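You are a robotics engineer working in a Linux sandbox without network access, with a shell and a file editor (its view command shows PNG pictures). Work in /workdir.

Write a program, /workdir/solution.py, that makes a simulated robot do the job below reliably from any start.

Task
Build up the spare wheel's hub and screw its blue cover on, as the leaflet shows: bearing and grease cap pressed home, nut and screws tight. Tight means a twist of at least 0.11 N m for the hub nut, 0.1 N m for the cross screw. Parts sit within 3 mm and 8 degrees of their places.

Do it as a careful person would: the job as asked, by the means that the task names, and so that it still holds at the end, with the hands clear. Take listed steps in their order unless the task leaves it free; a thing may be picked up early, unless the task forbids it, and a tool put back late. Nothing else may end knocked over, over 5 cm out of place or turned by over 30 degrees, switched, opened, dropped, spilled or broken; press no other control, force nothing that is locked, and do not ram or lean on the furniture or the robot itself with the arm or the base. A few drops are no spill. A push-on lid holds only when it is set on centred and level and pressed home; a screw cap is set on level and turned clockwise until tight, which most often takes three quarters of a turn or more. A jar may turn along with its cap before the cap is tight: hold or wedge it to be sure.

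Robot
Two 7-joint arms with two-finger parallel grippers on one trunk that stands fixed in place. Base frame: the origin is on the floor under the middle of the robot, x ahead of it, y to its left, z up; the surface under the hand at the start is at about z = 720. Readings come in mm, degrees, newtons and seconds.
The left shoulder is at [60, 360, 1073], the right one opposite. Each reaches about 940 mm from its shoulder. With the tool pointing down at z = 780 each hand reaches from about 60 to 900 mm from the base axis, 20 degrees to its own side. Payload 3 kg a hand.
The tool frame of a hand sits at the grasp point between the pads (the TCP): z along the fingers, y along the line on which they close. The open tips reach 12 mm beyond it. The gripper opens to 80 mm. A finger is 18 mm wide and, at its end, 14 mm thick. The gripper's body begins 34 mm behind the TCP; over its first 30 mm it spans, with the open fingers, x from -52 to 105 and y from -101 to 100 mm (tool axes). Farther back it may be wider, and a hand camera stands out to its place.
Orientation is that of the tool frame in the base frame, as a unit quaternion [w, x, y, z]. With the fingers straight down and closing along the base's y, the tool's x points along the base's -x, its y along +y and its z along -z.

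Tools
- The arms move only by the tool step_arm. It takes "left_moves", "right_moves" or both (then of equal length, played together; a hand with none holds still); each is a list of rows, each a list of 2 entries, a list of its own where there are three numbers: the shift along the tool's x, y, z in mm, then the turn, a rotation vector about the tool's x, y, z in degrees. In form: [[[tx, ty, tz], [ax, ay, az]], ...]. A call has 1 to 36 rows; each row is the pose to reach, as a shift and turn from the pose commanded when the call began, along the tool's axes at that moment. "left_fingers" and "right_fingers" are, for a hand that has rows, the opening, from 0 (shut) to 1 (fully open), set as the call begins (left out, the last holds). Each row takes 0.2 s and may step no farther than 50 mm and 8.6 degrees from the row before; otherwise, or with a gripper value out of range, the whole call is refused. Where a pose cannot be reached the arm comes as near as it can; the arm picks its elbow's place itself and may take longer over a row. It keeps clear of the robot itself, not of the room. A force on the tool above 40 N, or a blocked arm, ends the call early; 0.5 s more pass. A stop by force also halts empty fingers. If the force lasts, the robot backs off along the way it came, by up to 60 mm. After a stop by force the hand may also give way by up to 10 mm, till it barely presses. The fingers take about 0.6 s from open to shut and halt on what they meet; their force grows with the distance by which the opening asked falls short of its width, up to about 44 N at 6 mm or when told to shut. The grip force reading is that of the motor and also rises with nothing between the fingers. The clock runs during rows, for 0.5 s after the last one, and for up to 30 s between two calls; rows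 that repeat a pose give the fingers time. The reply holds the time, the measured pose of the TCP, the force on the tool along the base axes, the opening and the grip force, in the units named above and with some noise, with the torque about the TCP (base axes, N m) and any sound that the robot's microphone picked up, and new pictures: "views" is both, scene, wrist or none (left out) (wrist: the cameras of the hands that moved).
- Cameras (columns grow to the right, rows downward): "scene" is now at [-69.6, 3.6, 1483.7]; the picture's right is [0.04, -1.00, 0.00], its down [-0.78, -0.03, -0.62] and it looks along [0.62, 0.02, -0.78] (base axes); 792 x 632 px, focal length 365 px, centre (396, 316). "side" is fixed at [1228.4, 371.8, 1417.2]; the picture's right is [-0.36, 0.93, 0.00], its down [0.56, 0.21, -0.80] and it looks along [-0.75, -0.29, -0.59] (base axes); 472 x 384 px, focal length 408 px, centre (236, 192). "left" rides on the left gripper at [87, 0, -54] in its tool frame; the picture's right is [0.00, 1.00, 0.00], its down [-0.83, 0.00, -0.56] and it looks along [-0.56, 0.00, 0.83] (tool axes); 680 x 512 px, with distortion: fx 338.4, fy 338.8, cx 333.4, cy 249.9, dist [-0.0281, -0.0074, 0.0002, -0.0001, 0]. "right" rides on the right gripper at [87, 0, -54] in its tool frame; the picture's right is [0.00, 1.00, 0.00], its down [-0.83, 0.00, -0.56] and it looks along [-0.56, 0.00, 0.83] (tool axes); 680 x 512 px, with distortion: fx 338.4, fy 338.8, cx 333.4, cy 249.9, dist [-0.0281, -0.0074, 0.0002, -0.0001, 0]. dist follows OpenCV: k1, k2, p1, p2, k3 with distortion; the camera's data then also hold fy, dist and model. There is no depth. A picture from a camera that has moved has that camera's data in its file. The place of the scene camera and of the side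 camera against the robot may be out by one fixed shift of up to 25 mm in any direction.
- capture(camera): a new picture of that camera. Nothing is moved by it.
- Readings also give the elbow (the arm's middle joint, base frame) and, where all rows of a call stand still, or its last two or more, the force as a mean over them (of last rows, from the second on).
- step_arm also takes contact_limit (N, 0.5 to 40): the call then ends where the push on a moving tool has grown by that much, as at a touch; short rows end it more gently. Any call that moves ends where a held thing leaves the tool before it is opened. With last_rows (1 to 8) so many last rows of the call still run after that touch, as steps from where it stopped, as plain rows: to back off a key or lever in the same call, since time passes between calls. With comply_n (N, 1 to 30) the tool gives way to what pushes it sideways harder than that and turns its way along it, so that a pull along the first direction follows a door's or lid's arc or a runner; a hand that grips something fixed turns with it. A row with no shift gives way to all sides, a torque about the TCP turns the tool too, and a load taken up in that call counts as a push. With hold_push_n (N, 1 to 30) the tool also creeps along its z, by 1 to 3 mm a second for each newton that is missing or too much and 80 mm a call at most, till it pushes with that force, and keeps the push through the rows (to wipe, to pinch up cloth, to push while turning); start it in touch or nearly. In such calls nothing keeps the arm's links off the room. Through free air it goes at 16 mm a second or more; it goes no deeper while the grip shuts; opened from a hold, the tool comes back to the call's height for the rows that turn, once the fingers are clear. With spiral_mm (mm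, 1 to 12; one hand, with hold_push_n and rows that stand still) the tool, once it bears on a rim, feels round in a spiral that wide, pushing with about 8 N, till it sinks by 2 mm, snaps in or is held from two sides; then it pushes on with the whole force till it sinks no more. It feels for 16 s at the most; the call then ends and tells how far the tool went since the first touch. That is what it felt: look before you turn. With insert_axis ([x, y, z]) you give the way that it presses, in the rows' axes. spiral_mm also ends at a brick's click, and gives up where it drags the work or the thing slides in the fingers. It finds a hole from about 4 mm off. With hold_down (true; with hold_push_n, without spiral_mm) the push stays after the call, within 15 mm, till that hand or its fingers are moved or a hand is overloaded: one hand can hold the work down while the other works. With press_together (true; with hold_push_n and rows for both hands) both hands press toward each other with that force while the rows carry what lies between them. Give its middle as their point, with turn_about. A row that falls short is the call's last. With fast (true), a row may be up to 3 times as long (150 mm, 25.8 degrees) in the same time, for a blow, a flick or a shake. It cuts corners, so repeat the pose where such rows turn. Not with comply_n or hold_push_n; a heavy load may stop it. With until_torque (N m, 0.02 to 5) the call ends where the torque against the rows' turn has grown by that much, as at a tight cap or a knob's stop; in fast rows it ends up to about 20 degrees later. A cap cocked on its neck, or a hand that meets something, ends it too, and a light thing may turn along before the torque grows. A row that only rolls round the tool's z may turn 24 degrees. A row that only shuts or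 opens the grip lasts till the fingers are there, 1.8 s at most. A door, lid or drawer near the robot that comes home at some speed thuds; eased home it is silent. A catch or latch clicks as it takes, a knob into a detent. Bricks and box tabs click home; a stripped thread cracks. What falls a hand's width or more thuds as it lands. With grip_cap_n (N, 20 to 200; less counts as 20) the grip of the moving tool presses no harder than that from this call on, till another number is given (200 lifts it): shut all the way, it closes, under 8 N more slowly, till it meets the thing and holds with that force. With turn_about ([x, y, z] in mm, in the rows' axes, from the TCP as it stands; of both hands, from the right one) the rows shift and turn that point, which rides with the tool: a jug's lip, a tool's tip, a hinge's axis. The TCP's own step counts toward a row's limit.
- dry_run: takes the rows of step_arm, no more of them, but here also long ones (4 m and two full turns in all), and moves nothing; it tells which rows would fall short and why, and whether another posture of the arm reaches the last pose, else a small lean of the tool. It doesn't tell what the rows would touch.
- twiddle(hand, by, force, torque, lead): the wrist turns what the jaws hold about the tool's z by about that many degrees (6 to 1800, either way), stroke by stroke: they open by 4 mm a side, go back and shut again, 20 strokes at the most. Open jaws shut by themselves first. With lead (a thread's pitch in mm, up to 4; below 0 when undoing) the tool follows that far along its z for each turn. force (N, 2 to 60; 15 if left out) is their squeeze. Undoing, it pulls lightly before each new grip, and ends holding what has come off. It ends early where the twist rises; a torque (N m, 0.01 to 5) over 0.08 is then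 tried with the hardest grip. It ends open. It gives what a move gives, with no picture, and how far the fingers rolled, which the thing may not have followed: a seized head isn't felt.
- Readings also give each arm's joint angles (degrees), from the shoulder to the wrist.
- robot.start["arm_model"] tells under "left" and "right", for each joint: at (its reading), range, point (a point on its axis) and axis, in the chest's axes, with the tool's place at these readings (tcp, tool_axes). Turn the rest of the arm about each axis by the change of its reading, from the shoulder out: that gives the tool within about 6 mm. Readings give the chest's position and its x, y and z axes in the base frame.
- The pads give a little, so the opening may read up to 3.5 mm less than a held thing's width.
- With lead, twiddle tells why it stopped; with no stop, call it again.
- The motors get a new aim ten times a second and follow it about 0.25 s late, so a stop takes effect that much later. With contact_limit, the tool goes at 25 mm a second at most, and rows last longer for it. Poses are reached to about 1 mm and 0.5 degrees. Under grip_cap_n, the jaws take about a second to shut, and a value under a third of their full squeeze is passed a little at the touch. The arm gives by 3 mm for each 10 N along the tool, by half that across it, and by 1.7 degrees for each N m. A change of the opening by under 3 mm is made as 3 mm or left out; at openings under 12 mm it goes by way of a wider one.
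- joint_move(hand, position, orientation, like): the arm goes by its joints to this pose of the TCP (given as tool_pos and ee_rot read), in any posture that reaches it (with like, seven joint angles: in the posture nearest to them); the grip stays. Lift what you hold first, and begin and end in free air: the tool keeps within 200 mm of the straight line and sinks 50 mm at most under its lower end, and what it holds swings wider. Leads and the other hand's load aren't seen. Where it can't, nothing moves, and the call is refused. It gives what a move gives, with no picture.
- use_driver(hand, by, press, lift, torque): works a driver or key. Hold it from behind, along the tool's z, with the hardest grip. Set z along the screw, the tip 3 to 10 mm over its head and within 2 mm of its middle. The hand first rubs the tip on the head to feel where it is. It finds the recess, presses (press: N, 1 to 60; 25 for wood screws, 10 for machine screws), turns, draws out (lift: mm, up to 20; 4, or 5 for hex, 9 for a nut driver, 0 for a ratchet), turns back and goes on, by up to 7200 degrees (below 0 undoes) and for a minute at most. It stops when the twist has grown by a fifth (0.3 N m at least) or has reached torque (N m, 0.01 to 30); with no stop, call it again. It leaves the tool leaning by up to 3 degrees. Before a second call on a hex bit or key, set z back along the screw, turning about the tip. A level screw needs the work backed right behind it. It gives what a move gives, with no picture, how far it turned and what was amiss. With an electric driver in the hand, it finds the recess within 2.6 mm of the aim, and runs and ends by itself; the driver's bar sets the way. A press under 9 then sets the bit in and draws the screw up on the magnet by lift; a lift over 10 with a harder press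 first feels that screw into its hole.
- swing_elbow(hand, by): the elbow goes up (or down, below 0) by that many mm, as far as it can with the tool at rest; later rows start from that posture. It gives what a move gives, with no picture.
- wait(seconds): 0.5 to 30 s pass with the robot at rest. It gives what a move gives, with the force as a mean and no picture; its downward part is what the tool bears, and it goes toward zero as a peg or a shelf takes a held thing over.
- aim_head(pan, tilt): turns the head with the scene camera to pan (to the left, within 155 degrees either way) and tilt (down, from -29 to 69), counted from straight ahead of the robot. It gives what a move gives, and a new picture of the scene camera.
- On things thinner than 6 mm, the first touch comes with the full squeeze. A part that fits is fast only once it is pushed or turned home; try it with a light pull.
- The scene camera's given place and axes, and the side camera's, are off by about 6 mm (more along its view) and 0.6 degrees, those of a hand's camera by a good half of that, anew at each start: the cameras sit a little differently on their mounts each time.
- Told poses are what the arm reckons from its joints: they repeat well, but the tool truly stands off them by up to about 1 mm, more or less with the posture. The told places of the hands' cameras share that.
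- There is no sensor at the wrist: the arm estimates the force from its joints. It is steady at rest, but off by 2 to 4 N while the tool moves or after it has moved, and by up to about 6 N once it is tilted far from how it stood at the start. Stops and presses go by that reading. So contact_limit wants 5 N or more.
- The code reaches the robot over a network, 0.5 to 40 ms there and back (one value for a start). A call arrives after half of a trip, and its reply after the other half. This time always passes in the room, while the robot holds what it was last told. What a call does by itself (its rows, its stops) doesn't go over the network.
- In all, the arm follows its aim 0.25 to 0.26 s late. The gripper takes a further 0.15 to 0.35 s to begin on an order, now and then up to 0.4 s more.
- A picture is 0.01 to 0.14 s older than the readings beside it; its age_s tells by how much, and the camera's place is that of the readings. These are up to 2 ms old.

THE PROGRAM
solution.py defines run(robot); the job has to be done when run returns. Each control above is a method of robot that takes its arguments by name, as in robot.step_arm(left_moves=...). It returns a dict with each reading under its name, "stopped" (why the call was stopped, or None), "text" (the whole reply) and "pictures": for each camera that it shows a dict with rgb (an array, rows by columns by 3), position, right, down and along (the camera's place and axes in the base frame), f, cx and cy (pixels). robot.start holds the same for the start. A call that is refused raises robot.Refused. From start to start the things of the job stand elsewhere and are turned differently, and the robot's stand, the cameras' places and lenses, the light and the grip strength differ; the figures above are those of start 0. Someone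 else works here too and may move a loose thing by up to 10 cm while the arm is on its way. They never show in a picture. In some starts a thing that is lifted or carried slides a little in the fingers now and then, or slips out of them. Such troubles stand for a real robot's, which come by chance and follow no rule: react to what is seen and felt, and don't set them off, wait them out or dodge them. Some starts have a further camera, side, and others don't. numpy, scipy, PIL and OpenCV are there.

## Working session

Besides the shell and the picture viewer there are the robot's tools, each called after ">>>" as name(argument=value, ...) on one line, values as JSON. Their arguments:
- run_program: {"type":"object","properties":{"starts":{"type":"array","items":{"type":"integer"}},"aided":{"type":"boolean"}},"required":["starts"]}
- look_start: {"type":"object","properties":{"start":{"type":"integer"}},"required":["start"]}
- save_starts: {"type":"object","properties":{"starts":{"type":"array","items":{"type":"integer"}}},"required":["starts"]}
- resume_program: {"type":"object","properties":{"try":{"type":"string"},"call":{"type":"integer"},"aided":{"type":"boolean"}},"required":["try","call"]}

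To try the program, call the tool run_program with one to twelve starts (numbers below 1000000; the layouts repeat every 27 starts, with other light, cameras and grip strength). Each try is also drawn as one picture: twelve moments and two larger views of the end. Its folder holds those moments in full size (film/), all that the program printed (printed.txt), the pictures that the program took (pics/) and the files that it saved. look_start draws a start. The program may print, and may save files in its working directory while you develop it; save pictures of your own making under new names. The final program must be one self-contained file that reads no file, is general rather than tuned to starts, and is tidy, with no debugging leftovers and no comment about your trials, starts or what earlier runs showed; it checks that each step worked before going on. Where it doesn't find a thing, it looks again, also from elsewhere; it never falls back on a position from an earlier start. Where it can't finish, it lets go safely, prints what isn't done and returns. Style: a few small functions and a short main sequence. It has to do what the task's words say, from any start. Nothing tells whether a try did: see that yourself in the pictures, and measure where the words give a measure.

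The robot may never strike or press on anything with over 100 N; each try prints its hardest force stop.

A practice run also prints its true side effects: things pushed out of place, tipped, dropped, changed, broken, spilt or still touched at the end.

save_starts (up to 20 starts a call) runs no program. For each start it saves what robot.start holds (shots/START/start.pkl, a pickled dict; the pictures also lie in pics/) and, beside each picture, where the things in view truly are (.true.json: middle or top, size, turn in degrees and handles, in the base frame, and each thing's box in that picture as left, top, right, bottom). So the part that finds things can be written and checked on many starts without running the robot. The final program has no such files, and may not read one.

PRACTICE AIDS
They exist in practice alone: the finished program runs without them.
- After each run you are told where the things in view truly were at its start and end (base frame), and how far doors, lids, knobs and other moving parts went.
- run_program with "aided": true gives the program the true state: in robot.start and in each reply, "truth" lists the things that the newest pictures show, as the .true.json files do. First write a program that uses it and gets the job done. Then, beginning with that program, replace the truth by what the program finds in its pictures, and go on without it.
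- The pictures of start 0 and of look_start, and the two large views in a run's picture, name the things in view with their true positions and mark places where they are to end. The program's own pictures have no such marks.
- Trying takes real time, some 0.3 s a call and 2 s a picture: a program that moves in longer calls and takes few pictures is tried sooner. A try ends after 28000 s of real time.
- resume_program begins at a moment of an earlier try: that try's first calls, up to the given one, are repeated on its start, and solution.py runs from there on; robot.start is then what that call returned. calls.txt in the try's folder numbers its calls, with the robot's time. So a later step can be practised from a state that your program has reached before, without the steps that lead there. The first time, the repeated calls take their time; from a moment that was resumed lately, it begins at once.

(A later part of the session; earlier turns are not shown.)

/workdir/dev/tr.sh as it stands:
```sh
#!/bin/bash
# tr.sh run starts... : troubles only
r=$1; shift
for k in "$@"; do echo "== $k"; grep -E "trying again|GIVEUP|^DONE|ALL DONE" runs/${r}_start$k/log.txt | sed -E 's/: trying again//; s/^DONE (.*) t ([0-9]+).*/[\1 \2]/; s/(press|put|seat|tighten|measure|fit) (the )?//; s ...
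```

>>> run_program(starts=[0,1,3,4,6,7,16,19,20], aided=true)

```text
start 0: the program ran to its end; ended at 2616 s after 1563 calls; force stops 0; side effects: none; picture: runs/053_start0/film.png
truly, at the start (base frame, mm): spacer middle [676.0, 323.0, 730.0], turned -28.0 degrees; dust seal middle [672.0, 513.0, 732.0], turned 8.0 degrees; axle washer middle [562.0, 345.0, 743.0], turned -90.0 degrees; rubber bush middle [559.0, 419.0, 737.0], turned -46.0 degrees; rubber bush middle [521.0, 426.0, 737.0], turned -29.0 degrees; rubber bush middle [487.0, 386.0, 737.0], turned -90.0 degrees; rubber bush middle [623.0, 382.0, 737.0], turned 146.0 degrees; blue cover middle [452.0, -300.0, 772.0], turned -90.0 degrees; ball bearing middle [721.0, 325.0, 725.0], turned 6.0 degrees; hub nut middle [603.0, 328.0, 737.0], turned 59.0 degrees; grease cap middle [562.0, 509.0, 751.0], turned -149.0 degrees; cross screw middle [510.0, 536.0, 724.0], turned 71.0 degrees; cross screw middle [662.0, 472.0, 734.0], turned 106.0 degrees; cross screw middle [404.0, 402.0, 736.0], turned -45.0 degrees; cross screw middle [432.0, 339.0, 743.0], turned -90.0 degrees; spare wheel middle [437.0, 65.0, 779.0], turned -90.0 degrees
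truly, at the end (base frame, mm): spacer middle [438.0, 65.0, 798.0], turned -159.0 degrees; dust seal middle [438.0, 65.0, 797.0], turned -51.0 degrees; axle washer middle [438.0, 65.0, 805.0], turned -96.0 degrees; rubber bush middle [364.0, -9.0, 816.0], turned -90.0 degrees; rubber bush middle [510.0, 139.0, 816.0], turned 21.0 degrees; rubber bush middle [363.0, 139.0, 816.0], turned -166.0 degrees; rubber bush middle [511.0, -9.0, 816.0], turned 141.0 degrees; blue cover middle [438.0, 66.0, 837.0], turned -90.0 degrees; ball bearing middle [437.0, 65.0, 788.0], turned 11.0 degrees; hub nut middle [437.0, 65.0, 811.0], turned -90.0 degrees; grease cap middle [437.0, 65.0, 803.0], turned -8.0 degrees; cross screw middle [364.0, 139.0, 817.0], turned 120.0 degrees; cross screw middle [511.0, -9.0, 817.0], turned 106.0 degrees; cross screwdriver middle [343.0, 389.0, 748.0], turned 94.0 degrees; old engine middle [586.0, -756.0, 852.0], turned -90.0 degrees
ALL DONE t 2615.5 calls 1563

start 1: the program ran to its end; ended at 2478 s after 1528 calls; force stops 0; side effects: none; picture: runs/053_start1/film.png
truly, at the start (base frame, mm): spacer middle [622.0, 405.0, 737.0], turned -90.0 degrees; dust seal middle [646.0, 473.0, 735.0], turned -31.0 degrees; axle washer middle [562.0, 345.0, 743.0], turned -90.0 degrees; rubber bush middle [491.0, 503.0, 737.0], turned 35.0 degrees; rubber bush middle [379.0, 534.0, 725.0], turned -73.0 degrees; rubber bush middle [522.0, 307.0, 737.0], turned -91.0 degrees; rubber bush middle [719.0, 329.0, 725.0], turned 108.0 degrees; blue cover middle [452.0, -300.0, 772.0], turned -90.0 degrees; ball bearing middle [623.0, 317.0, 737.0], turned 79.0 degrees; hub nut middle [562.0, 405.0, 737.0], turned -90.0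 degrees; grease cap middle [397.0, 433.0, 751.0], turned 9.0 degrees; cross screw middle [523.0, 473.0, 736.0], turned -157.0 degrees; cross screw middle [568.0, 537.0, 731.0], turned 61.0 degrees; cross screw middle [432.0, 386.0, 743.0], turned -90.0 degrees; cross screw middle [432.0, 339.0, 743.0], turned -90.0 degrees; spare wheel middle [437.0, 65.0, 779.0], turned -90.0 degrees
truly, at the end (base frame, mm): spacer middle [437.0, 64.0, 798.0], turned -75.0 degrees; dust seal middle [436.0, 64.0, 797.0], turned -64.0 degrees; axle washer middle [436.0, 65.0, 805.0], turned -84.0 degrees; rubber bush middle [510.0, -9.0, 816.0], turned 65.0 degrees; rubber bush middle [383.0, -4.0, 784.0], turned 13.0 degrees; rubber bush middle [511.0, 139.0, 816.0], turned -93.0 degrees; rubber bush middle [364.0, 138.0, 816.0], turned -176.0 degrees; blue cover middle [452.0, -300.0, 772.0], turned -90.0 degrees; ball bearing middle [437.0, 65.0, 788.0], turned 84.0 degrees; hub nut middle [437.0, 65.0, 811.0], turned 61.0 degrees; grease cap middle [437.0, 65.0, 803.0], turned 5.0 degrees; cross screw middle [522.0, 474.0, 736.0], turned 147.0 degrees; cross screw middle [718.0, 502.0, 731.0], turned -19.0 degrees; spare wheel middle [437.0, 65.0, 779.0], turned -90.0 degrees; wheel board middle [432.0, 45.0, 738.0], turned -90.0 degrees; leaflet middle [786.0, 15.0, 853.0], turned -91.0 degrees
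GIVEUP seat bush 4 the screwdriver is out of reach

start 3: the program ran to its end; ended at 2727 s after 2825 calls; force stops 2, the hardest at 41 N; side effects: fw driver is still touched; picture: runs/053_start3/film.png
truly, at the start (base frame, mm): spacer middle [774.0, 422.0, 725.0], turned 54.0 degrees; dust seal middle [497.0, 580.0, 732.0], turned 32.0 degrees; axle washer middle [612.0, 395.0, 743.0], turned -90.0 degrees; rubber bush middle [677.0, 568.0, 737.0], turned -50.0 degrees; rubber bush middle [619.0, 498.0, 737.0], turned 73.0 degrees; rubber bush middle [771.0, 363.0, 725.0], turned -87.0 degrees; rubber bush middle [611.0, 438.0, 737.0], turned 46.0 degrees; blue cover middle [502.0, -250.0, 772.0], turned -90.0 degrees; ball bearing middle [685.0, 414.0, 737.0], turned -36.0 degrees; hub nut middle [734.0, 414.0, 725.0], turned -15.0 degrees; grease cap middle [593.0, 565.0, 751.0], turned 16.0 degrees; cross screw middle [401.0, 566.0, 736.0], turned 104.0 degrees; cross screw middle [433.0, 472.0, 736.0], turned 74.0 degrees; cross screw middle [482.0, 436.0, 743.0], turned -90.0 degrees; cross screw middle [482.0, 389.0, 743.0], turned -90.0 degrees; spare wheel middle [487.0, 115.0, 779.0], turned -90.0 degrees
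truly, at the end (base frame, mm): spacer middle [487.0, 115.0, 798.0], turned 48.0 degrees; dust seal middle [486.0, 116.0, 797.0], turned 57.0 degrees; axle washer middle [487.0, 115.0, 805.0], turned -90.0 degrees; rubber bush middle [560.0, 188.0, 816.0], turned -94.0 degrees; rubber bush middle [560.0, 42.0, 816.0], turned 90.0 degrees; rubber bush middle [771.0, 363.0, 725.0], turned -88.0 degrees; rubber bush middle [414.0, 188.0, 817.0], turned 29.0 degrees; blue cover middle [502.0, -250.0, 772.0], turned -90.0 degrees; ball bearing middle [487.0, 115.0, 788.0], turned -33.0 degrees; hub nut middle [487.0, 115.0, 811.0], turned 33.0 degrees; grease cap middle [487.0, 115.0, 803.0], turned 101.0 degrees; cross screw middle [401.0, 566.0, 736.0], turned 104.0 degrees; cross screw middle [482.0, 436.0, 743.0], turned -90.0 degrees; cross screw middle [482.0, 389.0, 743.0], turned -90.0 degrees; cross screwdriver middle [557.0, 5.0, 978.0], turned -6.0 degrees; spare wheel middle [487.0, 115.0, 779.0], turned -90.0 degrees
GIVEUP seat bush 4 no screwdriver was found

start 4: the program ran to its end; ended at 2217 s after 1701 calls; force stops 0; side effects: none; picture: runs/053_start4/film.png
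truly, at the start (base frame, mm): spacer middle [792.0, 399.0, 725.0], turned -159.0 degrees; dust seal middle [773.0, 460.0, 732.0], turned 166.0 degrees; axle washer middle [662.0, 345.0, 743.0], turned -90.0 degrees; rubber bush middle [674.0, 533.0, 725.0], turned -135.0 degrees; rubber bush middle [511.0, 451.0, 737.0], turned -127.0 degrees; rubber bush middle [587.0, 386.0, 737.0], turned -90.0 degrees; rubber bush middle [664.0, 403.0, 737.0], turned -69.0 degrees; blue cover middle [552.0, -300.0, 772.0], turned -90.0 degrees; ball bearing middle [722.0, 345.0, 737.0], turned -90.0 degrees; hub nut middle [816.0, 394.0, 725.0], turned 120.0 degrees; grease cap middle [665.0, 464.0, 751.0], turned 53.0 degrees; cross screw middle [525.0, 529.0, 730.0], turned 71.0 degrees; cross screw middle [539.0, 531.0, 724.0], turned 95.0 degrees; cross screw middle [483.0, 403.0, 736.0], turned -177.0 degrees; cross screw middle [532.0, 339.0, 743.0], turned -90.0 degrees; spare wheel middle [537.0, 65.0, 779.0], turned -90.0 degrees
truly, at the end (base frame, mm): spacer middle [537.0, 65.0, 798.0], turned -154.0 degrees; dust seal middle [537.0, 65.0, 797.0], turned -111.0 degrees; axle washer middle [538.0, 65.0, 805.0], turned -85.0 degrees; rubber bush middle [464.0, -8.0, 816.0], turned 151.0 degrees; rubber bush middle [611.0, 139.0, 816.0], turned 180.0 degrees; rubber bush middle [610.0, -9.0, 816.0], turned -91.0 degrees; rubber bush middle [464.0, 138.0, 816.0], turned -13.0 degrees; blue cover middle [538.0, 65.0, 837.0], turned -90.0 degrees; ball bearing middle [537.0, 65.0, 788.0], turned -85.0 degrees; hub nut middle [537.0, 65.0, 811.0], turned -121.0 degrees; grease cap middle [537.0, 65.0, 803.0], turned 30.0 degrees; cross screw middle [611.0, -9.0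, 822.0], turned -67.0 degrees; cross screwdriver middle [434.0, 391.0, 747.0], turned 87.0 degrees; spare wheel middle [537.0, 65.0, 779.0], turned -90.0 degrees; wheel board middle [532.0, 45.0, 738.0], turned -90.0 degrees; old engine middle [685.0, -756.0, 852.0], turned -90.0 degrees
GIVEUP put screw 4 in too many calls

start 6: the program ran to its end; ended at 698 s after 466 calls; force stops 0; side effects: none; picture: runs/053_start6/film.png
truly, at the start (base frame, mm): spacer middle [622.0, 313.0, 737.0], turned 132.0 degrees; dust seal middle [439.0, 510.0, 735.0], turned 147.0 degrees; axle washer middle [562.0, 345.0, 743.0], turned -90.0 degrees; rubber bush middle [492.0, 541.0, 728.0], turned -140.0 degrees; rubber bush middle [628.0, 538.0, 728.0], turned 179.0 degrees; rubber bush middle [701.0, 334.0, 728.0], turned -58.0 degrees; rubber bush middle [714.0, 364.0, 725.0], turned 174.0 degrees; blue cover middle [452.0, -300.0, 772.0], turned -90.0 degrees; ball bearing middle [559.0, 408.0, 737.0], turned 178.0 degrees; hub nut middle [720.0, 404.0, 725.0], turned -37.0 degrees; grease cap middle [554.0, 475.0, 751.0], turned -90.0 degrees; cross screw middle [470.0, 447.0, 736.0], turned 103.0 degrees; cross screw middle [375.0, 456.0, 736.0], turned -2.0 degrees; cross screw middle [432.0, 386.0, 743.0], turned -90.0 degrees; cross screw middle [432.0, 339.0, 743.0], turned -90.0 degrees; spare wheel middle [437.0, 65.0, 779.0], turned -90.0 degrees
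truly, at the end (base frame, mm): spacer middle [437.0, 65.0, 798.0], turned 129.0 degrees; dust seal middle [437.0, 65.0, 797.0], turned -139.0 degrees; axle washer middle [437.0, 64.0, 805.0], turned -85.0 degrees; rubber bush middle [364.0, 138.0, 817.0], turned -143.0 degrees; rubber bush middle [511.0, -8.0, 816.0], turned -161.0 degrees; blue cover middle [452.0, -300.0, 772.0], turned -90.0 degrees; ball bearing middle [437.0, 65.0, 788.0], turned 174.0 degrees; hub nut middle [437.0, 65.0, 811.0], turned 93.0 degrees; grease cap middle [437.0, 65.0, 803.0], turned -109.0 degrees; cross screw middle [472.0, 447.0, 736.0], turned 47.0 degrees; cross screw middle [375.0, 457.0, 736.0], turned 53.0 degrees; cross screwdriver middle [682.0, 264.0, 735.0], turned 88.0 degrees; leaflet middle [786.0, 82.0, 853.0], turned -89.0 degrees; spare wheel middle [437.0, 65.0, 779.0], turned -90.0 degrees; wheel board middle [432.0, 45.0, 738.0], turned -90.0 degrees; old engine middle [585.0, -756.0, 852.0], turned -90.0 degrees
GIVEUP seat bush 3 the screwdriver is out of reach

start 7: the program ran to its end; ended at 1697 s after 1014 calls; force stops 1, the hardest at 40 N; side effects: none; picture: runs/053_start7/film.png
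truly, at the start (base frame, mm): spacer middle [601.0, 540.0, 737.0], turned -175.0 degrees; dust seal middle [652.0, 560.0, 735.0], turned -30.0 degrees; axle washer middle [562.0, 495.0, 743.0], turned -90.0 degrees; rubber bush middle [491.0, 645.0, 737.0], turned 145.0 degrees; rubber bush middle [460.0, 591.0, 737.0], turned -167.0 degrees; rubber bush middle [487.0, 536.0, 737.0], turned -90.0 degrees; rubber bush middle [605.0, 492.0, 737.0], turned -37.0 degrees; blue cover middle [452.0, -150.0, 772.0], turned -90.0 degrees; ball bearing middle [666.0, 471.0, 737.0], turned 89.0 degrees; hub nut middle [562.0, 555.0, 737.0], turned -90.0 degrees; grease cap middle [589.0, 654.0, 751.0], turned 146.0 degrees; cross screw middle [394.0, 619.0, 736.0], turned 20.0 degrees; cross screw middle [394.0, 589.0, 736.0], turned -82.0 degrees; cross screw middle [432.0, 536.0, 743.0], turned -90.0 degrees; cross screw middle [432.0, 489.0, 743.0], turned -90.0 degrees; spare wheel middle [437.0, 215.0, 779.0], turned -90.0 degrees
truly, at the end (base frame, mm): spacer middle [437.0, 215.0, 798.0], turned -177.0 degrees; dust seal middle [437.0, 216.0, 797.0], turned -23.0 degrees; axle washer middle [437.0, 215.0, 805.0], turned -84.0 degrees; rubber bush middle [511.0, 142.0, 816.0], turned -176.0 degrees; rubber bush middle [363.0, 142.0, 816.0], turned -160.0 degrees; rubber bush middle [364.0, 289.0, 816.0], turned -177.0 degrees; rubber bush middle [511.0, 289.0, 816.0], turned -30.0 degrees; blue cover middle [437.0, 214.0, 837.0], turned -90.0 degrees; ball bearing middle [437.0, 215.0, 788.0], turned 93.0 degrees; hub nut middle [437.0, 215.0, 811.0], turned -104.0 degrees; grease cap middle [437.0, 215.0, 803.0], turned -114.0 degrees; cross screw middle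 [511.0, 141.0, 817.0], turned 101.0 degrees; cross screwdriver middle [334.0, 537.0, 745.0], turned 92.0 degrees; old engine middle [586.0, -606.0, 852.0], turned -90.0 degrees
ALL DONE t 1696.5 calls 1014

start 16: the program ran to its end; ended at 2214 s after 1344 calls; force stops 0; side effects: none; picture: runs/053_start16/film.png
truly, at the start (base frame, mm): spacer middle [801.0, 377.0, 725.0], turned -169.0 degrees; dust seal middle [571.0, 559.0, 735.0], turned -84.0 degrees; axle washer middle [662.0, 395.0, 743.0], turned -90.0 degrees; rubber bush middle [565.0, 498.0, 737.0], turned -131.0 degrees; rubber bush middle [479.0, 527.0, 737.0], turned -3.0 degrees; rubber bush middle [828.0, 452.0, 725.0], turned 114.0 degrees; rubber bush middle [763.0, 431.0, 737.0], turned -124.0 degrees; blue cover middle [552.0, -250.0, 772.0], turned -90.0 degrees; ball bearing middle [726.0, 380.0, 737.0], turned -84.0 degrees; hub nut middle [704.0, 457.0, 737.0], turned 110.0 degrees; grease cap middle [753.0, 572.0, 750.0], turned -12.0 degrees; cross screw middle [681.0, 543.0, 736.0], turned 102.0 degrees; cross screw middle [476.0, 486.0, 736.0], turned -109.0 degrees; cross screw middle [532.0, 436.0, 743.0], turned -90.0 degrees; cross screw middle [537.0, 358.0, 736.0], turned -46.0 degrees; spare wheel middle [537.0, 115.0, 779.0], turned -90.0 degrees
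truly, at the end (base frame, mm): spacer middle [537.0, 115.0, 798.0], turned -174.0 degrees; dust seal middle [537.0, 115.0, 797.0], turned -12.0 degrees; axle washer middle [537.0, 115.0, 805.0], turned -90.0 degrees; rubber bush middle [463.0, 42.0, 816.0], turned -137.0 degrees; rubber bush middle [610.0, 42.0, 816.0], turned 23.0 degrees; rubber bush middle [463.0, 189.0, 816.0], turned -178.0 degrees; rubber bush middle [610.0, 189.0, 816.0], turned -179.0 degrees; blue cover middle [538.0, 115.0, 837.0], turned -90.0 degrees; ball bearing middle [537.0, 115.0, 788.0], turned -64.0 degrees; hub nut middle [537.0, 115.0, 811.0], turned -166.0 degrees; grease cap middle [537.0, 115.0, 803.0], turned 78.0 degrees; cross screw middle [463.0, 189.0, 817.0], turned -140.0 degrees; cross screw middle [610.0, 42.0, 817.0], turned 61.0 degrees; cross screwdriver middle [431.0, 439.0, 748.0], turned 91.0 degrees; old engine middle [686.0, -706.0, 852.0], turned -90.0 degrees
ALL DONE t 2213.8 calls 1343

start 19: the program ran to its end; ended at 1258 s after 918 calls; force stops 1, the hardest at 40 N; side effects: none; picture: runs/053_start19/film.png
truly, at the start (base frame, mm): spacer middle [484.0, 457.0, 737.0], turned -158.0 degrees; dust seal middle [582.0, 515.0, 735.0], turned -59.0 degrees; axle washer middle [562.0, 395.0, 743.0], turned -90.0 degrees; rubber bush middle [388.0, 478.0, 737.0], turned 6.0 degrees; rubber bush middle [363.0, 573.0, 737.0], turned 27.0 degrees; rubber bush middle [718.0, 423.0, 725.0], turned -94.0 degrees; rubber bush middle [660.0, 397.0, 737.0], turned -66.0 degrees; blue cover middle [452.0, -250.0, 772.0], turned -90.0 degrees; ball bearing middle [576.0, 458.0, 737.0], turned 69.0 degrees; hub nut middle [681.0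, 465.0, 730.0], turned 105.0 degrees; grease cap middle [488.0, 554.0, 751.0], turned 159.0 degrees; cross screw middle [639.0, 563.0, 736.0], turned 116.0 degrees; cross screw middle [374.0, 529.0, 736.0], turned 154.0 degrees; cross screw middle [432.0, 436.0, 743.0], turned -90.0 degrees; cross screw middle [432.0, 389.0, 743.0], turned -90.0 degrees; spare wheel middle [437.0, 115.0, 779.0], turned -90.0 degrees
truly, at the end (base frame, mm): spacer middle [437.0, 115.0, 798.0], turned -163.0 degrees; dust seal middle [437.0, 115.0, 797.0], turned -84.0 degrees; axle washer middle [437.0, 115.0, 805.0], turned -96.0 degrees; rubber bush middle [511.0, 189.0, 816.0], turned 92.0 degrees; rubber bush middle [363.0, 41.0, 816.0], turned -3.0 degrees; rubber bush middle [363.0, 188.0, 816.0], turned -49.0 degrees; rubber bush middle [510.0, 41.0, 816.0], turned -55.0 degrees; blue cover middle [438.0, 116.0, 837.0], turned -90.0 degrees; ball bearing middle [437.0, 115.0, 788.0], turned 77.0 degrees; hub nut middle [437.0, 115.0, 811.0], turned 29.0 degrees; grease cap middle [437.0, 115.0, 803.0], turned -117.0 degrees; cross screw middle [497.0, 220.0, 828.0], turned -85.0 degrees; cross screw middle [511.0, 41.0, 822.0], turned -40.0 degrees; spare wheel middle [437.0, 115.0, 779.0], turned -90.0 degrees; wheel board middle [432.0, 95.0, 738.0], turned -90.0 degrees; cross screwdriver middle [684.0, 97.0, 739.0], turned -99.0 degrees
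GIVEUP put screw 4 in no screwdriver was found

start 20: the program ran to its end; ended at 2728 s after 1688 calls; force stops 0; side effects: fw driver is still touched; picture: runs/053_start20/film.png
truly, at the start (base frame, mm): spacer middle [722.0, 405.0, 737.0], turned -90.0 degrees; dust seal middle [772.0, 528.0, 730.0], turned -178.0 degrees; axle washer middle [662.0, 345.0, 743.0], turned -90.0 degrees; rubber bush middle [724.0, 535.0, 728.0], turned 0.0 degrees; rubber bush middle [485.0, 534.0, 728.0], turned -1.0 degrees; rubber bush middle [820.0, 330.0, 725.0], turned 112.0 degrees; rubber bush middle [658.0, 384.0, 737.0], turned 100.0 degrees; blue cover middle [552.0, -300.0, 772.0], turned -90.0 degrees; ball bearing middle [722.0, 345.0, 737.0], turned -90.0 degrees; hub nut middle [807.0, 401.0, 725.0], turned -28.0 degrees; grease cap middle [725.0, 468.0, 751.0], turned -101.0 degrees; cross screw middle [518.0, 533.0, 724.0], turned 106.0 degrees; cross screw middle [479.0, 420.0, 736.0], turned 73.0 degrees; cross screw middle [532.0, 386.0, 743.0], turned -90.0 degrees; cross screw middle [537.0, 312.0, 736.0], turned -51.0 degrees; spare wheel middle [537.0, 65.0, 779.0], turned -90.0 degrees
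truly, at the end (base frame, mm): spacer middle [537.0, 65.0, 798.0], turned -90.0 degrees; dust seal middle [536.0, 65.0, 797.0], turned 145.0 degrees; axle washer middle [537.0, 64.0, 805.0], turned -85.0 degrees; rubber bush middle [463.0, -9.0, 816.0], turned 112.0 degrees; rubber bush middle [611.0, 139.0, 816.0], turned 110.0 degrees; rubber bush middle [610.0, -9.0, 816.0], turned 105.0 degrees; rubber bush middle [464.0, 138.0, 816.0], turned 90.0 degrees; blue cover middle [539.0, 65.0, 837.0], turned -90.0 degrees; ball bearing middle [537.0, 65.0, 788.0], turned -90.0 degrees; hub nut middle [537.0, 65.0, 811.0], turned -151.0 degrees; grease cap middle [537.0, 65.0, 803.0], turned -128.0 degrees; cross screw middle [464.0, -9.0, 817.0], turned 10.0 degrees; cross screw middle [464.0, 138.0, 817.0], turned -113.0 degrees; cross screw middle [611.0, -9.0, 817.0], turned -6.0 degrees; cross screw middle [611.0, 138.0, 817.0], turned 50.0 degrees; cross screwdriver middle [580.0, 104.0, 905.0], turned -144.0 degrees
GIVEUP tighten screw 3 a screw does not get tight
```

```bash
cd /workdir; dev/tr.sh 053 0 1 3 4 6 7 16 19 20; for k in 7 20; do echo == $k; grep -A300 "DONE put screw 4" runs/053_start$k/log.txt | grep -v -E "^CHECK|POSTURE|again t|grip screw|reach in|REFUSED|STOP.*twist has" | sed -E 's/ M \[[^]]*\]//; s/ +/ /g; s/(0\.[0-9]{2})[0-9]+/\1/g' | cut -c1-150 | awk '/^stroke/{s=$0;next} s{print s; s=""} {print}' | head -50; done
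```

```text
== 0
[hub nut 783];the grease cap lies elsewhere;[screw 2 1157];a part slipped out;the screw lies elsewhere;the left arm found no way;[screw 3 1287];the screw lies elsewhere;[run screw 4 down 2011];a part slipped out;[draw the hand back 2614];ALL DONE t 2615.5 calls 1563;
== 1
[washer 207];a part slipped out;[bush 3 527];the rubber bush lies elsewhere;a part slipped out;the rubber bush lies elsewhere;6 the left arm found no way;a part slipped out;GIVEUP bush 4 the screwdriver is out of reach;
== 3
[hub nut 545];the grease cap lies elsewhere;[bush 3 728];a part slipped out;the left hand missed the screwdriver;a part slipped out;6 the left arm was stopped on its way;GIVEUP bush 4 no screwdriver was found;
== 4
[hub nut 395];the grease cap lies elsewhere;[screw 1 1375];the screw lies elsewhere;[screw 3 1562];GIVEUP screw 4 in too many calls;
== 6
[hub nut 378];the grease cap lies elsewhere;[bush 1 462];a part slipped out;[bush 2 554];a part slipped out;GIVEUP bush 3 the screwdriver is out of reach;
== 7
[washer 195];the hub nut lies elsewhere;[hub nut 337];the grease cap lies elsewhere;[draw the hand back 1695];ALL DONE t 1696.5 calls 1014;
== 16
[wheel 23];the bearing lies elsewhere;[bearing 323];the left arm found no way;[draw the hand back 2213];ALL DONE t 2213.8 calls 1343;
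== 19
[hub nut 339];the grease cap lies elsewhere;[screw 3 790];a part slipped out;a finger met something beside the screw;the screw lies elsewhere;2 a part slipped out;GIVEUP screw 4 in no screwdriver was found;
== 20
[screw 1 1278];the screw lies elsewhere;[screw 3 1475];the fingers missed the screw;the left arm found no way;[screw 2 2555];GIVEUP screw 3 a screw does not get tight;
== 7
DONE put screw 4 in t 845.4 [([73.7, 73.3, 822.0], 0, 30.0), ([-73.4, -73.6, 822.0], 0, 20.0), ([-74.3, 73.4, 822.0], 0, -40.0)]
stroke 2149 t 945.3 [510.5 141.2 835.3] F [1.1 1.4 1.9] op 9.4 | 
DONE run screw 1 down t 947.5 [([73.7, 73.3, 822.0], 0, 30.0), ([-73.4, -73.6, 822.0], 0, 20.0), ([-74.3, 73.4, 822.0], 0, -40.0), ([73.6, -73.7, 816.
stroke 2124 t 1053.8 [363.7 288.5 836.3] F [ 1.4 -0.2 1.5] op 8.7 | 
DONE run screw 2 down t 1055.9 [([73.7, 74.3, 822.0], 0, 29.0), ([-74.4, -73.6, 822.0], 0, 20.0), ([-74.3, 73.4, 816.0], 0, 72.0)]
stroke 2034 t 1152.4 [511.1 288. 836.8] F [-0.4 1.2 0.7] op 8.8 | 
DONE run screw 3 down t 1154.9 [([72.7, 74.3, 816.0], 0, -113.0), ([-74.4, -73.6, 822.0], 0, 20.0), ([-74.3, 73.4, 816.0], 0, 72.0)]
stroke 2192 t 1248.3 [363.9 140.1 836.4] F [-2. 1.8 2. ] op 8.8 | 
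DONE run screw 4 down t 1251.2 [([73.7, 74.3, 816.0], 0, -107.0), ([-74.4, -73.6, 816.0], 0, 130.0), ([-74.3, 74.4, 816.0], 0, 74.0)]
 driver grasp (np.float64(50.0), np.float64(15.0)) 2.6458135724842196
 head [ 73.19 -74.2 827. ] 0.41 tip [ -0.36 -0.58 180.7 ] 0.22
driven 1.9 t 1337.9 [ 511.3 140. 1005.8] F [-1.9 2.3 1.4] op 32.6 | turned: 36.0 ; stopped: the twist has grown
 [([73.7, 74.3, 816.0], 0, -107.0), ([-74.4, -73.6, 816.0], 0, 130.0), ([-74.3, 74.4, 816.0], 0, 74.0), ([73.6, -73.7, 816.0], 0, 101.0)]
 head [ 72.72 -74.04 827. ] 0.38 tip [ 1.04 -0.38 180.7 ] 0.07
driven 2.2 t 1362.5 [ 512.9 141.2 1005.5] F [-1.7 1.3 2.6] op 32.9 | turned: 5.0 ; stopped: the twist has grown
 [([73.7, 74.3, 816.0], 0, -107.0), ([-74.4, -73.6, 816.0], 0, 130.0), ([-74.3, 74.4, 816.0], 0, 74.0), ([73.6, -73.7, 816.0], 0, 101.0)]
 head [ 73.76 -73.15 827. ] 0.38 tip [ 2.04 0.22 180.7 ] 0.12
driven 2.8 t 1385.8 [ 515.4 142.5 1004.8] F [0.2 1.8 1.2] op 32.8 | turned: 5.0 ; stopped: the twist has grown
 [([73.7, 74.3, 816.0], 0, -107.0), ([-74.4, -73.6, 816.0], 0, 130.0), ([-74.3, 74.4, 816.0], 0, 74.0), ([73.6, -73.7, 816.0], 0, 101.0)]
DONE tighten screw 1 t 1388.3 
 head [-74.33 73.22 827. ] 0.41 tip [ 2.44 -0.58 180.7 ] 0.18
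driven 3.1 t 1418.0 [ 363.1 289.8 1004.6] F [-1.1 3.7 0.5] op 32.4 | turned: 0.0 ; stopped: the twist has grown
 [([73.7, 74.3, 816.0], 0, -107.0), ([-74.4, -73.6, 816.0], 0, 130.0), ([-74.3, 74.4, 816.0], 0, 72.0), ([73.6, -73.7, 816.0], 0, 101.0)]
DONE tighten screw 2 t 1420.4 
 head [ 72.59 73.93 827. ] 0.58 tip [ 2.84 -0.38 180.7 ] 0.20
driven 3.6 t 1452.9 [ 509.7 288.1 1004.1] F [-0.1 1.9 1.4] op 32.8 | turned: 164.0 ; stopped: the twist has grown
 [([73.7, 74.3, 817.0], 0, 85.0), ([-74.4, -73.6, 817.0], 0, 130.0), ([-74.3, 74.4, 817.0], 0, 72.0), ([73.6, -73.7, 817.0], 0, 101.0)]
DONE tighten screw 3 t 1455.2 
 head [-74.12 -74.09 827. ] 0.5 tip [ 3.24 -0.38 180.7 ] 0.18
driven 3.7 t 1491.7 [ 364.3 140.5 1004. ] F [-0.4 0.8 2.3] op 33.1 | turned: 65.0 ; stopped: the twist has grown
 [([73.7, 74.3, 817.0], 0, 85.0), ([-74.4, -73.6, 817.0], 0, 70.0), ([-74.3, 74.4, 817.0], 0, 72.0), ([73.6, -73.7, 817.0], 0, 101.0)]
DONE tighten screw 4 t 1494.1 
 head [ 73.86 -74.03 827. ] 0.38 tip [ 3.44 -0.18 180.7 ] 0.17
driven 3.8 t 1522.2 [ 513.2 142.4 1003.9] F [-2.5 2.6 5. ] op 33.1 | turned: 0.0 ; stopped: the twist has grown
 [([73.7, 74.3, 817.0], 0, 85.0), ([-74.4, -73.6, 817.0], 0, 70.0), ([-74.3, 73.4, 817.0], 0, 72.0), ([73.6, -73.7, 817.0], 0, 101.0)]
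DONE tighten screw 1 t 1524.5 
 head [-73.93 73.07 827. ] 0.32 tip [ 4.84 0.22 180.7 ] 0.12
driven 4.1 t 1555.0 [ 366.5 288.2 1003.6] F [-1.3 2.7 1.7] op 32.9 | turned: 0.0 ; stopped: the twist has grown
 [([73.7, 74.3, 817.0], 0, 85.0), ([-74.4, -73.6, 817.0], 0, 71.0), ([-74.3, 73.4, 817.0], 0, 72.0), ([73.6, -73.7, 817.0], 0, 101.0)]
DONE tighten screw 2 t 1557.3 
 head [ 72.91 74.34 827. ] 0.55 tip [ 7.44 -0.18 180.7 ] 0.27
driven 4.3 t 1588.5 [ 513.2 293.7 1003.5] F [-1.9 2.7 3.5] op 31.5 | turned: 0.0 ; stopped: the twist has grown
 [([73.7, 74.3, 817.0], 0, 85.0), ([-74.4, -73.6, 817.0], 0, 71.0), ([-74.3, 73.4, 817.0], 0, 72.0), ([73.6, -73.7, 817.0], 0, 101.0)]
DONE tighten screw 3 t 1591.0 
 head [-73.38 -74. 827. ] 0.52 tip [ 9.24 -1.78 180.7 ] 0.31
driven 4.7 t 1621.2 [ 363.4 141.4 1003.2] F [-1.2 0.9 1.2] op 31.7 | turned: 0.0 ; stopped: the twist has grown
 [([73.7, 74.3, 817.0], 0, 85.0), ([-74.4, -73.6, 817.0], 0, 70.0), ([-74.3, 73.4, 817.0], 0, 72.0), ([73.6, -73.7, 817.0], 0, 101.0)]
DONE tighten screw 4 t 1623.6 
laid t 1678.8 [340.4 476.2 753.6] F [-1.6 2.4 0.5] op 28.9 | 
 look_for ['screwdriver'] [-99. 312. 744.] ['screwdriver(-99,309|86|1.49) err [ 3.5 -13. -0.7]/79']
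== 20
DONE put screw 4 in t 1796.5 [([-74.3, -74.6, 822.0], 0, -46.0), ([-74.4, 72.4, 822.0], 0, 89.0), ([72.7, -74.6, 822.0], 0, -140.0), ([72.6, 72.4, 822
stroke 2109 t 1895.0 [612.1 -8. 836.5] F [-0.8 0.6 3.8] op 8.9 | 
DONE run screw 1 down t 1897.6 [([-74.3, -74.6, 822.0], 0, -46.0), ([-74.4, 72.4, 822.0], 0, 89.0), ([72.7, -74.6, 816.0], 0, 56.0), ([72.6, 72.4, 822
stroke 2197 t 1997.9 [464.6 139.3 837. ] F [2.6 1.1 0.3] op 8.9 | 
DONE run screw 2 down t 2000.5 [([-74.3, -74.6, 822.0], 0, -46.0), ([-74.4, 72.4, 816.0], 0, -114.0), ([72.7, -74.6, 816.0], 0, 60.0), ([72.6, 72.4, 8
stroke 2050 t 2101.8 [612. 139.3 836.7] F [-2.2 6.3 7.1] op 8.9 | 
DONE run screw 3 down t 2103.8 [([-74.3, -74.6, 822.0], 0, -46.0), ([-74.4, 72.4, 816.0], 0, -112.0), ([72.7, -74.6, 816.0], 0, 61.0), ([72.6, 72.4, 8
stroke 2040 t 2210.6 [464.4 -7.3 837.2] F [1.2 4.2 1.3] op 8.9 | 
DONE run screw 4 down t 2213.3 [([-74.3, -74.6, 816.0], 0, 144.0), ([-74.4, 72.4, 816.0], 0, -110.0), ([72.7, -74.6, 816.0], 0, 62.0), ([72.6, 72.4, 8
 driver grasp (np.float64(50.0), np.float64(8.0)) 0.66
 head [ 74.74 -73.43 827. ] 0.41 tip [ -0.24 -2.19 181.8 ] 0.24
driven 1.9 t 2311.6 [ 613.6 -10.3 1006.9] F [0.6 1.5 4.3] op 28.9 | turned: 5.0 ; stopped: the twist has grown
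 [([-74.3, -74.6, 816.0], 0, 145.0), ([-74.4, 72.4, 816.0], 0, -110.0), ([72.7, -74.6, 816.0], 0, -7.0), ([72.6, 72.4, 816.0], 0, 136.0)]
 head [ 73.61 -73.34 827. ] 0.32 tip [ 1.96 -0.79 181.8 ] 0.25
driven 2.2 t 2334.6 [ 613.6 -8.6 1006.6] F [-0.2 2. 2.7] op 28.9 | turned: 5.0 ; stopped: the twist has grown
 back t 2335.5 [ 613.6 -8.6 1006.8] F [0. 0.9 2.3] op 28.9 | 
 [([-74.3, -74.6, 816.0], 0, 145.0), ([-74.4, 72.4, 816.0], 0, -110.0), ([72.7, -74.6, 816.0], 0, -7.0), ([72.6, 72.4, 816.0], 0, 136.0)]
 head [ 73.58 -74.11 827. ] 0.38 tip [ 2.56 0.01 181.8 ] 0.26
driven 2.4 t 2358.4 [ 614.5 -9.4 1006.4] F [-0.5 0.5 1.1] op 29.4 | turned: 5.0 ; stopped: the twist has grown
 [([-74.3, -74.6, 816.0], 0, 145.0), ([-74.4, 72.4, 816.0], 0, -110.0), ([72.7, -74.6, 816.0], 0, -7.0), ([72.6, 72.4, 816.0], 0, 136.0)]
 head [ 74. -74.23 827. ] 0.38 tip [ 2.56 -0.39 181.8 ] 0.24
driven 2.9 t 2383.7 [ 614.5 -9.4 1005.9] F [-1. 1.6 1.6] op 29.7 | turned: 5.0 ; stopped: the twist has grown
 [([-74.3, -74.6, 817.0], 0, 145.0), ([-74.4, 72.4, 816.0], 0, -110.0), ([72.7, -74.6, 816.0], 0, -7.0), ([72.6, 72.4, 816.0], 0, 136.0)]
DONE tighten screw 1 t 2386.0 
 head [-72.72 73. 827. ] 0.35 tip [ 2.76 -0.39 181.8 ] 0.18
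driven 3.3 t 2414.8 [ 467.4 139.8 1005.5] F [0.7 1.8 2.4] op 30.2 | turned: 5.0 ; stopped: the twist has grown
 [([-74.3, -74.6, 816.0], 0, 145.0), ([-74.4, 72.4, 816.0], 0, -114.0), ([72.7, -74.6, 816.0], 0, -7.0), ([72.6, 72.4, 816.0], 0, 136.0)]
DONE tighten screw 2 t 2417.1 
 head [ 73.36 73.98 827. ] 0.52 tip [ 3.36 -0.99 181.8 ] 0.24
driven 3.8 t 2447.9 [ 612.4 140.7 1005. ] F [-0.6 2.9 5. ] op 30.5 | turned: 82.0 ; stopped: the twist has grown
 [([-74.3, -74.6, 816.0], 0, 145.0), ([-74.4, 72.4, 816.0], 0, -113.0), ([72.7, -74.6, 816.0], 0, -7.0), ([72.6, 72.4, 816.0], 0, 50.0)]
DONE tighten screw 3 t 2450.3 
 head [-73.01 -74.05 827. ] 0.55 tip [ 4.36 -1.59 181.8 ] 0.17
driven 4.1 t 2487.6 [ 466.1 -6.3 1004.7] F [1. 0.7 0.4] op 30.8 | turned: 0.0 ; stopped: the twist has grown
 [([-74.3, -74.6, 817.0], 0, 9.0), ([-74.4, 72.4, 817.0], 0, -113.0), ([72.7, -74.6, 817.0], 0, -7.0), ([72.6, 72.4, 817.0], 0, 50.0)]
DONE tighten screw 4 t 2490.0 
 head [ 74.05 -73.88 827. ] 0.41 tip [ 1.96 -1.99 181.8 ] 0.19
driven 4.6 t 2524.0 [ 610.6 -7.3 1004.2] F [1. 1.9 1.4] op 30.5 | turned: 5.0 ; stopped: the twist has grown
 [([-74.3, -74.6, 817.0], 0, 9.0), ([-74.4, 72.4, 817.0], 0, -113.0), ([72.7, -74.6, 817.0], 0, -7.0), ([72.6, 72.4, 817.0], 0, 50.0)]
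DONE tighten screw 1 t 2526.3 
 head [-73.5 73.7 827. ] 0.32 tip [ 1.96 -0.79 181.8 ] 0.10
driven 4.6 t 2553.4 [ 465.1 139.9 1004.2] F [0.9 1.7 1.2] op 30.2 | turned: 0.0 ; stopped: the twist has grown
 [([-74.3, -74.6, 817.0], 0, 9.0), ([-74.4, 72.4, 817.0], 0, -114.0), ([72.7, -74.6, 817.0], 0, -7.0), ([72.6, 72.4, 817.0], 0, 50.0)]
DONE tighten screw 2 t 2555.9 
 head [ 73.09 74.52 827. ] 0.47 tip [ 1.56 -0.39 181.8 ] 0.05
STOP call 1642 the bit has found no recess left [611.3, 139.6, 1007.1] [-0.9, 1.4, -0.5] [17.5, 10.9, 4.3, 114.6, -0.2, 53.3, -7.5] _run_module_as_mai
driven 1.7 t 2627.3 [ 611.3 139.6 1007.1] F [-0.9 1.4 -0.5] op 29.4 | turned: 0.0 ; stopped: the bit has found no recess
 [([-74.3, -74.6, 817.0], 0, 10.0), ([-74.4, 72.4, 817.0], 0, -113.0), ([72.7, -74.6, 817.0], 0, -7.0), ([72.6, 72.4, 817.0], 0, 50.0)]
 head [ 70.65 75.41 827. ] 0.32 tip [ -1.84 4.01 181.8 ] 0.02
STOP call 1653 the bit has left its recess left [604.6, 131.1, 997.2] [0.9, 1.3, 7.2] [6.9, 12.5, 16.2, 114.1, -1.7, 54.4, -57.1] _run_module_as_main>
```

```bash
cd /workdir; for k in 0 1 3 4 6 7 16 19 20; do echo == $k; grep -E -A4 "grip screwdriver" runs/053_start$k/log.txt | grep -E "grip screwdriver|left the tool|slipped|reach in|look_for|missed" | sed -E 's/ M \[[^]]*\]//; s/ F \[[^]]*\]//; s/: the held thing left the tool; the commanded pose ?[a-z]* / LOST /; s/ +/ /g; s/\] \[[^]]*\] \[[^]]*\]/]/' | cut -c1-150; done; grep -h -A3 "slipped out" runs/053_start{1,3,6,19}/log.txt | grep look_for | cut -c1-150
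```

```text
== 0
 grip screwdriver sq 1 pitch 0 w 33.5 t 192.8 [339.8 326.8 754.6] op 33.0 | 
reach in t 212.6 [ 560.2 40.2 1028. ] op 5.0 | 
reach in t 227.2 [ 560. 40.3 1127. ] op 32.7 | 
 grip screwdriver sq 1 pitch 0 w 33.5 t 1303.5 [342.4 327. 754.7] op 31.4 | 
reach in t 1325.4 [ 560.1 39.6 1027.7] op 5.3 | 
reach in t 1343.6 [ 559.5 39.7 1127.1] op 29.0 | 
 grip screwdriver sq 1 pitch 0 w 33.5 t 2021.9 [345.5 329.7 753.8] op 31.4 | 
STOP call 1316 stopped in row 1 (left hand) LOST left [351.5, 329.6, 805.6] <module>>run>persist>tighten>take_driver>move>rows
a part slipped out: trying again
 look_for ['screwdriver']/0']
 grip screwdriver sq 1 pitch 0 w 33.5 t 2048.5 [343.5 324.4 755. ] op 33.0 | 
reach in t 2069.0 [ 560.3 40.2 1027.6] op 5.0 | 
reach in t 2085.8 [ 560. 40. 1127.1] op 32.0 | 
== 1
 grip screwdriver sq 1 pitch 0 w 33.5 t 581.9 [339.5 327.7 754. ] op 33.0 | 
reach in t 606.0 [ 559.9 40.1 1028.3] op 4.8 | 
reach in t 620.7 [ 560.3 40. 1126.7] op 32.7 | 
 grip screwdriver sq 1 pitch 0 w 33.5 t 851.9 [344.6 325.9 753.9] op 31.5 | 
reach in t 873.7 [ 559.9 40.1 1027.9] op 5.1 | 
reach in t 893.0 [ 560. 40.1 1127.6] op 28.8 | 
 grip screwdriver sq 1 pitch 0 w 33.5 t 995.8 [345. 339.5 753.7] op 31.5 | 
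reach in t 1017.7 [ 559.9 39.8 1027.8] op 5.1 | 
reach in t 1034.6 [ 560.2 39.9 1127.4] op 28.8 | 
 grip screwdriver sq 1 pitch 0 w 33.5 t 1138.4 [346. 337.7 753.5] op 31.5 | 
reach in t 1159.5 [ 560.2 39.7 1027.8] op 4.8 | 
reach in t 1178.6 [ 560.5 39.7 1127.2] op 28.8 | 
 grip screwdriver sq 1 pitch 0 w 33.5 t 1285.8 [349.1 336.5 753.4] op 31.5 | 
reach in t 1310.2 [ 559.7 39.5 1028.1] op 5.1 | 
reach in t 1328.2 [ 559.9 39.8 1127.6] op 28.8 | 
 grip screwdriver sq 1 pitch 0 w 33.5 t 2110.6 [344.4 325.9 754.1] op 33.3 | 
reach in t 2132.8 [ 560. 40.4 1028.2] op 5.1 | 
reach in t 2151.3 [ 560.4 40.3 1126.7] op 32.1 | 
 grip screwdriver sq 1 pitch 0 w 33.5 t 2249.1 [343.7 323.8 751. ] op 33.0 | 
reach in t 2269.7 [ 560.3 39.8 1027.7] op 5.1 | 
reach in t 2285.2 [ 560.4 40.1 1127.7] op 30.6 | 
 grip screwdriver sq 1 pitch 0 w 33.5 t 2386.6 [342.9 339.4 753.4] op 33.0 | 
reach in t 2407.8 [ 560.2 39.9 1027.8] op 4.8 | 
reach in t 2423.2 [ 560.1 40.3 1126.9] op 32.7 | 
== 3
 grip screwdriver sq 1 pitch 0 w 33.5 t 149.1 [389.3 376.5 754.4] op 33.2 | 
reach in t 172.4 [ 560.2 39.8 1028.2] op 5.1 | 
reach in t 191.4 [ 559.8 39.9 1127.5] op 32.7 | 
 grip screwdriver sq 1 pitch 0 w 33.5 t 748.8 [386.5 377.3 754. ] op 32.9 | 
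reach in t 772.2 [ 560.4 40.7 1027.9] op 4.9 | 
reach in t 788.0 [ 560. 40.2 1126.9] op 31.9 | 
 grip screwdriver sq 1 pitch 0 w 33.5 t 837.4 [783.1 519.4 741.2] op 33.2 | 
reach in t 868.1 [ 559.4 40. 1027.1] op 4.9 | 
reach in t 884.7 [ 559.9 39.7 1128. ] op 31.9 | 
 grip screwdriver sq 1 pitch 0 w 33.5 t 975.5 [391. 382.6 753.6] op 32.4 | 
reach in t 993.9 [ 559.8 40.2 1028.2] op 5.7 | 
STOP call 647 stopped in row 1 (right hand) LOST left [560.8, 46.5, 1110.2] take_driver>change_grip>reach_in>draw_back>release>hold>rows
reach in t 1009.9 [ 559.2 39.7 1127.7] op 0.0 | 
== 4
 grip screwdriver sq 1 pitch 0 w 33.5 t 554.2 [438. 326.2 751.3] op 33.0 | 
reach in t 578.1 [ 560.4 39.5 1028.7] op 5.0 | 
reach in t 596.5 [ 559.9 40.2 1127.3] op 28.8 | 
 grip screwdriver sq 1 pitch 0 w 33.5 t 1576.0 [435.1 327.2 751. ] op 32.8 | 
reach in t 1594.8 [ 560. 39.9 1027.5] op 5.0 | 
reach in t 1612.5 [ 560. 40.2 1127.3] op 28.6 | 
== 6
 grip screwdriver sq 1 pitch 0 w 33.5 t 570.0 [340.3 326.5 754.5] op 33.2 | 
reach in t 591.3 [ 559.6 39.9 1028. ] op 5.0 | 
reach in t 607.3 [ 559.7 40.1 1126.8] op 31.9 | 
== 7
 grip screwdriver sq 1 pitch 0 w 33.5 t 1267.3 [339.8 476.1 754.4] op 32.9 | 
reach in t 1287.0 [ 560. 39.8 1027.9] op 4.9 | 
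reach in t 1304.2 [ 559.6 40.1 1126.2] op 31.9 | 
== 16
 grip screwdriver sq 1 pitch 0 w 33.5 t 109.2 [438.1 376.7 751.7] op 33.0 | 
reach in t 134.0 [ 560. 40.4 1028.2] op 5.0 | 
reach in t 151.8 [ 560.2 39.9 1126.9] op 30.0 | 
 grip screwdriver sq 1 pitch 0 w 33.5 t 1116.3 [433.5 376.6 751. ] op 33.0 | 
reach in t 1139.7 [ 560. 40. 1027.9] op 5.0 | 
reach in t 1160.0 [ 560. 39.7 1127. ] op 30.4 | 
 grip screwdriver sq 1 pitch 0 w 33.5 t 1759.4 [430.6 376.9 751.4] op 33.0 | 
reach in t 1780.8 [ 560.2 39.8 1027.8] op 5.0 | 
reach in t 1797.6 [ 559.8 39.8 1126.8] op 30.4 | 
== 19
 grip screwdriver sq 1 pitch 0 w 33.5 t 865.1 [339. 376.3 754.8] op 33.1 | 
STOP call 618 stopped in row 3 (left hand) LOST left [344.7, 376.8, 799.0] insert_screw>fetch>rake_out>take_driver>take>move>rows
a part slipped out: trying again
 look_for ['screwdriver']/79']
 grip screwdriver sq 1 pitch 0 w 33.5 t 894.7 [325.6 372.5 755. ] op 29.4 | 
reach in t 916.5 [ 559.7 39.5 1027.6] op 4.8 | 
reach in t 933.0 [ 560.1 40. 1127.1] op 33.1 | 
== 20
 grip screwdriver sq 1 pitch 0 w 33.5 t 146.9 [438.9 327.9 751.6] op 32.9 | 
reach in t 168.8 [ 559.6 40.4 1027.7] op 4.9 | 
reach in t 186.1 [ 560.1 40.8 1127.1] op 30.5 | 
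 grip screwdriver sq 1 pitch 0 w 33.5 t 724.0 [442.7 326.8 751.9] op 31.6 | 
reach in t 743.7 [ 559.6 39.2 1028. ] op 5.4 | 
reach in t 760.4 [ 560.1 40.1 1127.4] op 28.9 | 
 grip screwdriver sq 1 pitch 0 w 33.5 t 1515.0 [443.4 329.1 751.4] op 31.6 | 
reach in t 1538.3 [ 560. 40.3 1028.9] op 5.1 | 
reach in t 1557.3 [ 560.2 40.1 1126.5] op 28.9 | 
 grip screwdriver sq 1 pitch 0 w 33.5 t 2227.6 [440.2 330.5 751.7] op 32.9 | 
reach in t 2249.2 [ 559.9 40. 1027.6] op 4.9 | 
reach in t 2266.1 [ 560. 40.1 1127.3] op 30.0 | 
  look_for ['nut'] [ 40. 260. 892.] ['nut(42,259|0|1.48) err [ 0.4 -0.3  0. ]/0']
  look_for ['bush'] [-58. -68. 861.] ['bush(-164,-97|48|1.00) err [-109.8  -28.7   51.3]/0']
  look_for ['bush'] [-164.  -97.  835.] ['bush(-167,-132|90|0.68) err [-113.3  -63.7  -44. ]/0']
  look_for ['screwdriver'] [122. 243. 956.] []
  look_for ['screwdriver'] [178. 271. 931.] ['screwdriver(272,378|87|1.16) err [ 9.6 11.8 -6.7]/22']
  look_for ['screwdriver'] [-95. 317. 744.] []
  look_for ['bush'] [ 81. 330. 773.] ['bush(82,326|0|1.68) err [0.2 1.  0. ]/0']
  look_for ['screwdriver'] [213. 257. 968.] ['screwdriver(243,182|86|1.44) err [ -1.1 -16.5  -2.7]/132']
  look_for ['screw'] [ 62. 100. 950.] ['screw(74,72|179|1.05) err [ 0.3 -0.8 12. ]/0']
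  look_for ['screwdriver'] [-95. 312. 788.] ['screwdriver(-111,307|86|1.43) err [  2.4 -13.9  -0.7]/79']
  look_for ['screwdriver'] [ 145.   -9. 1035.] []
```

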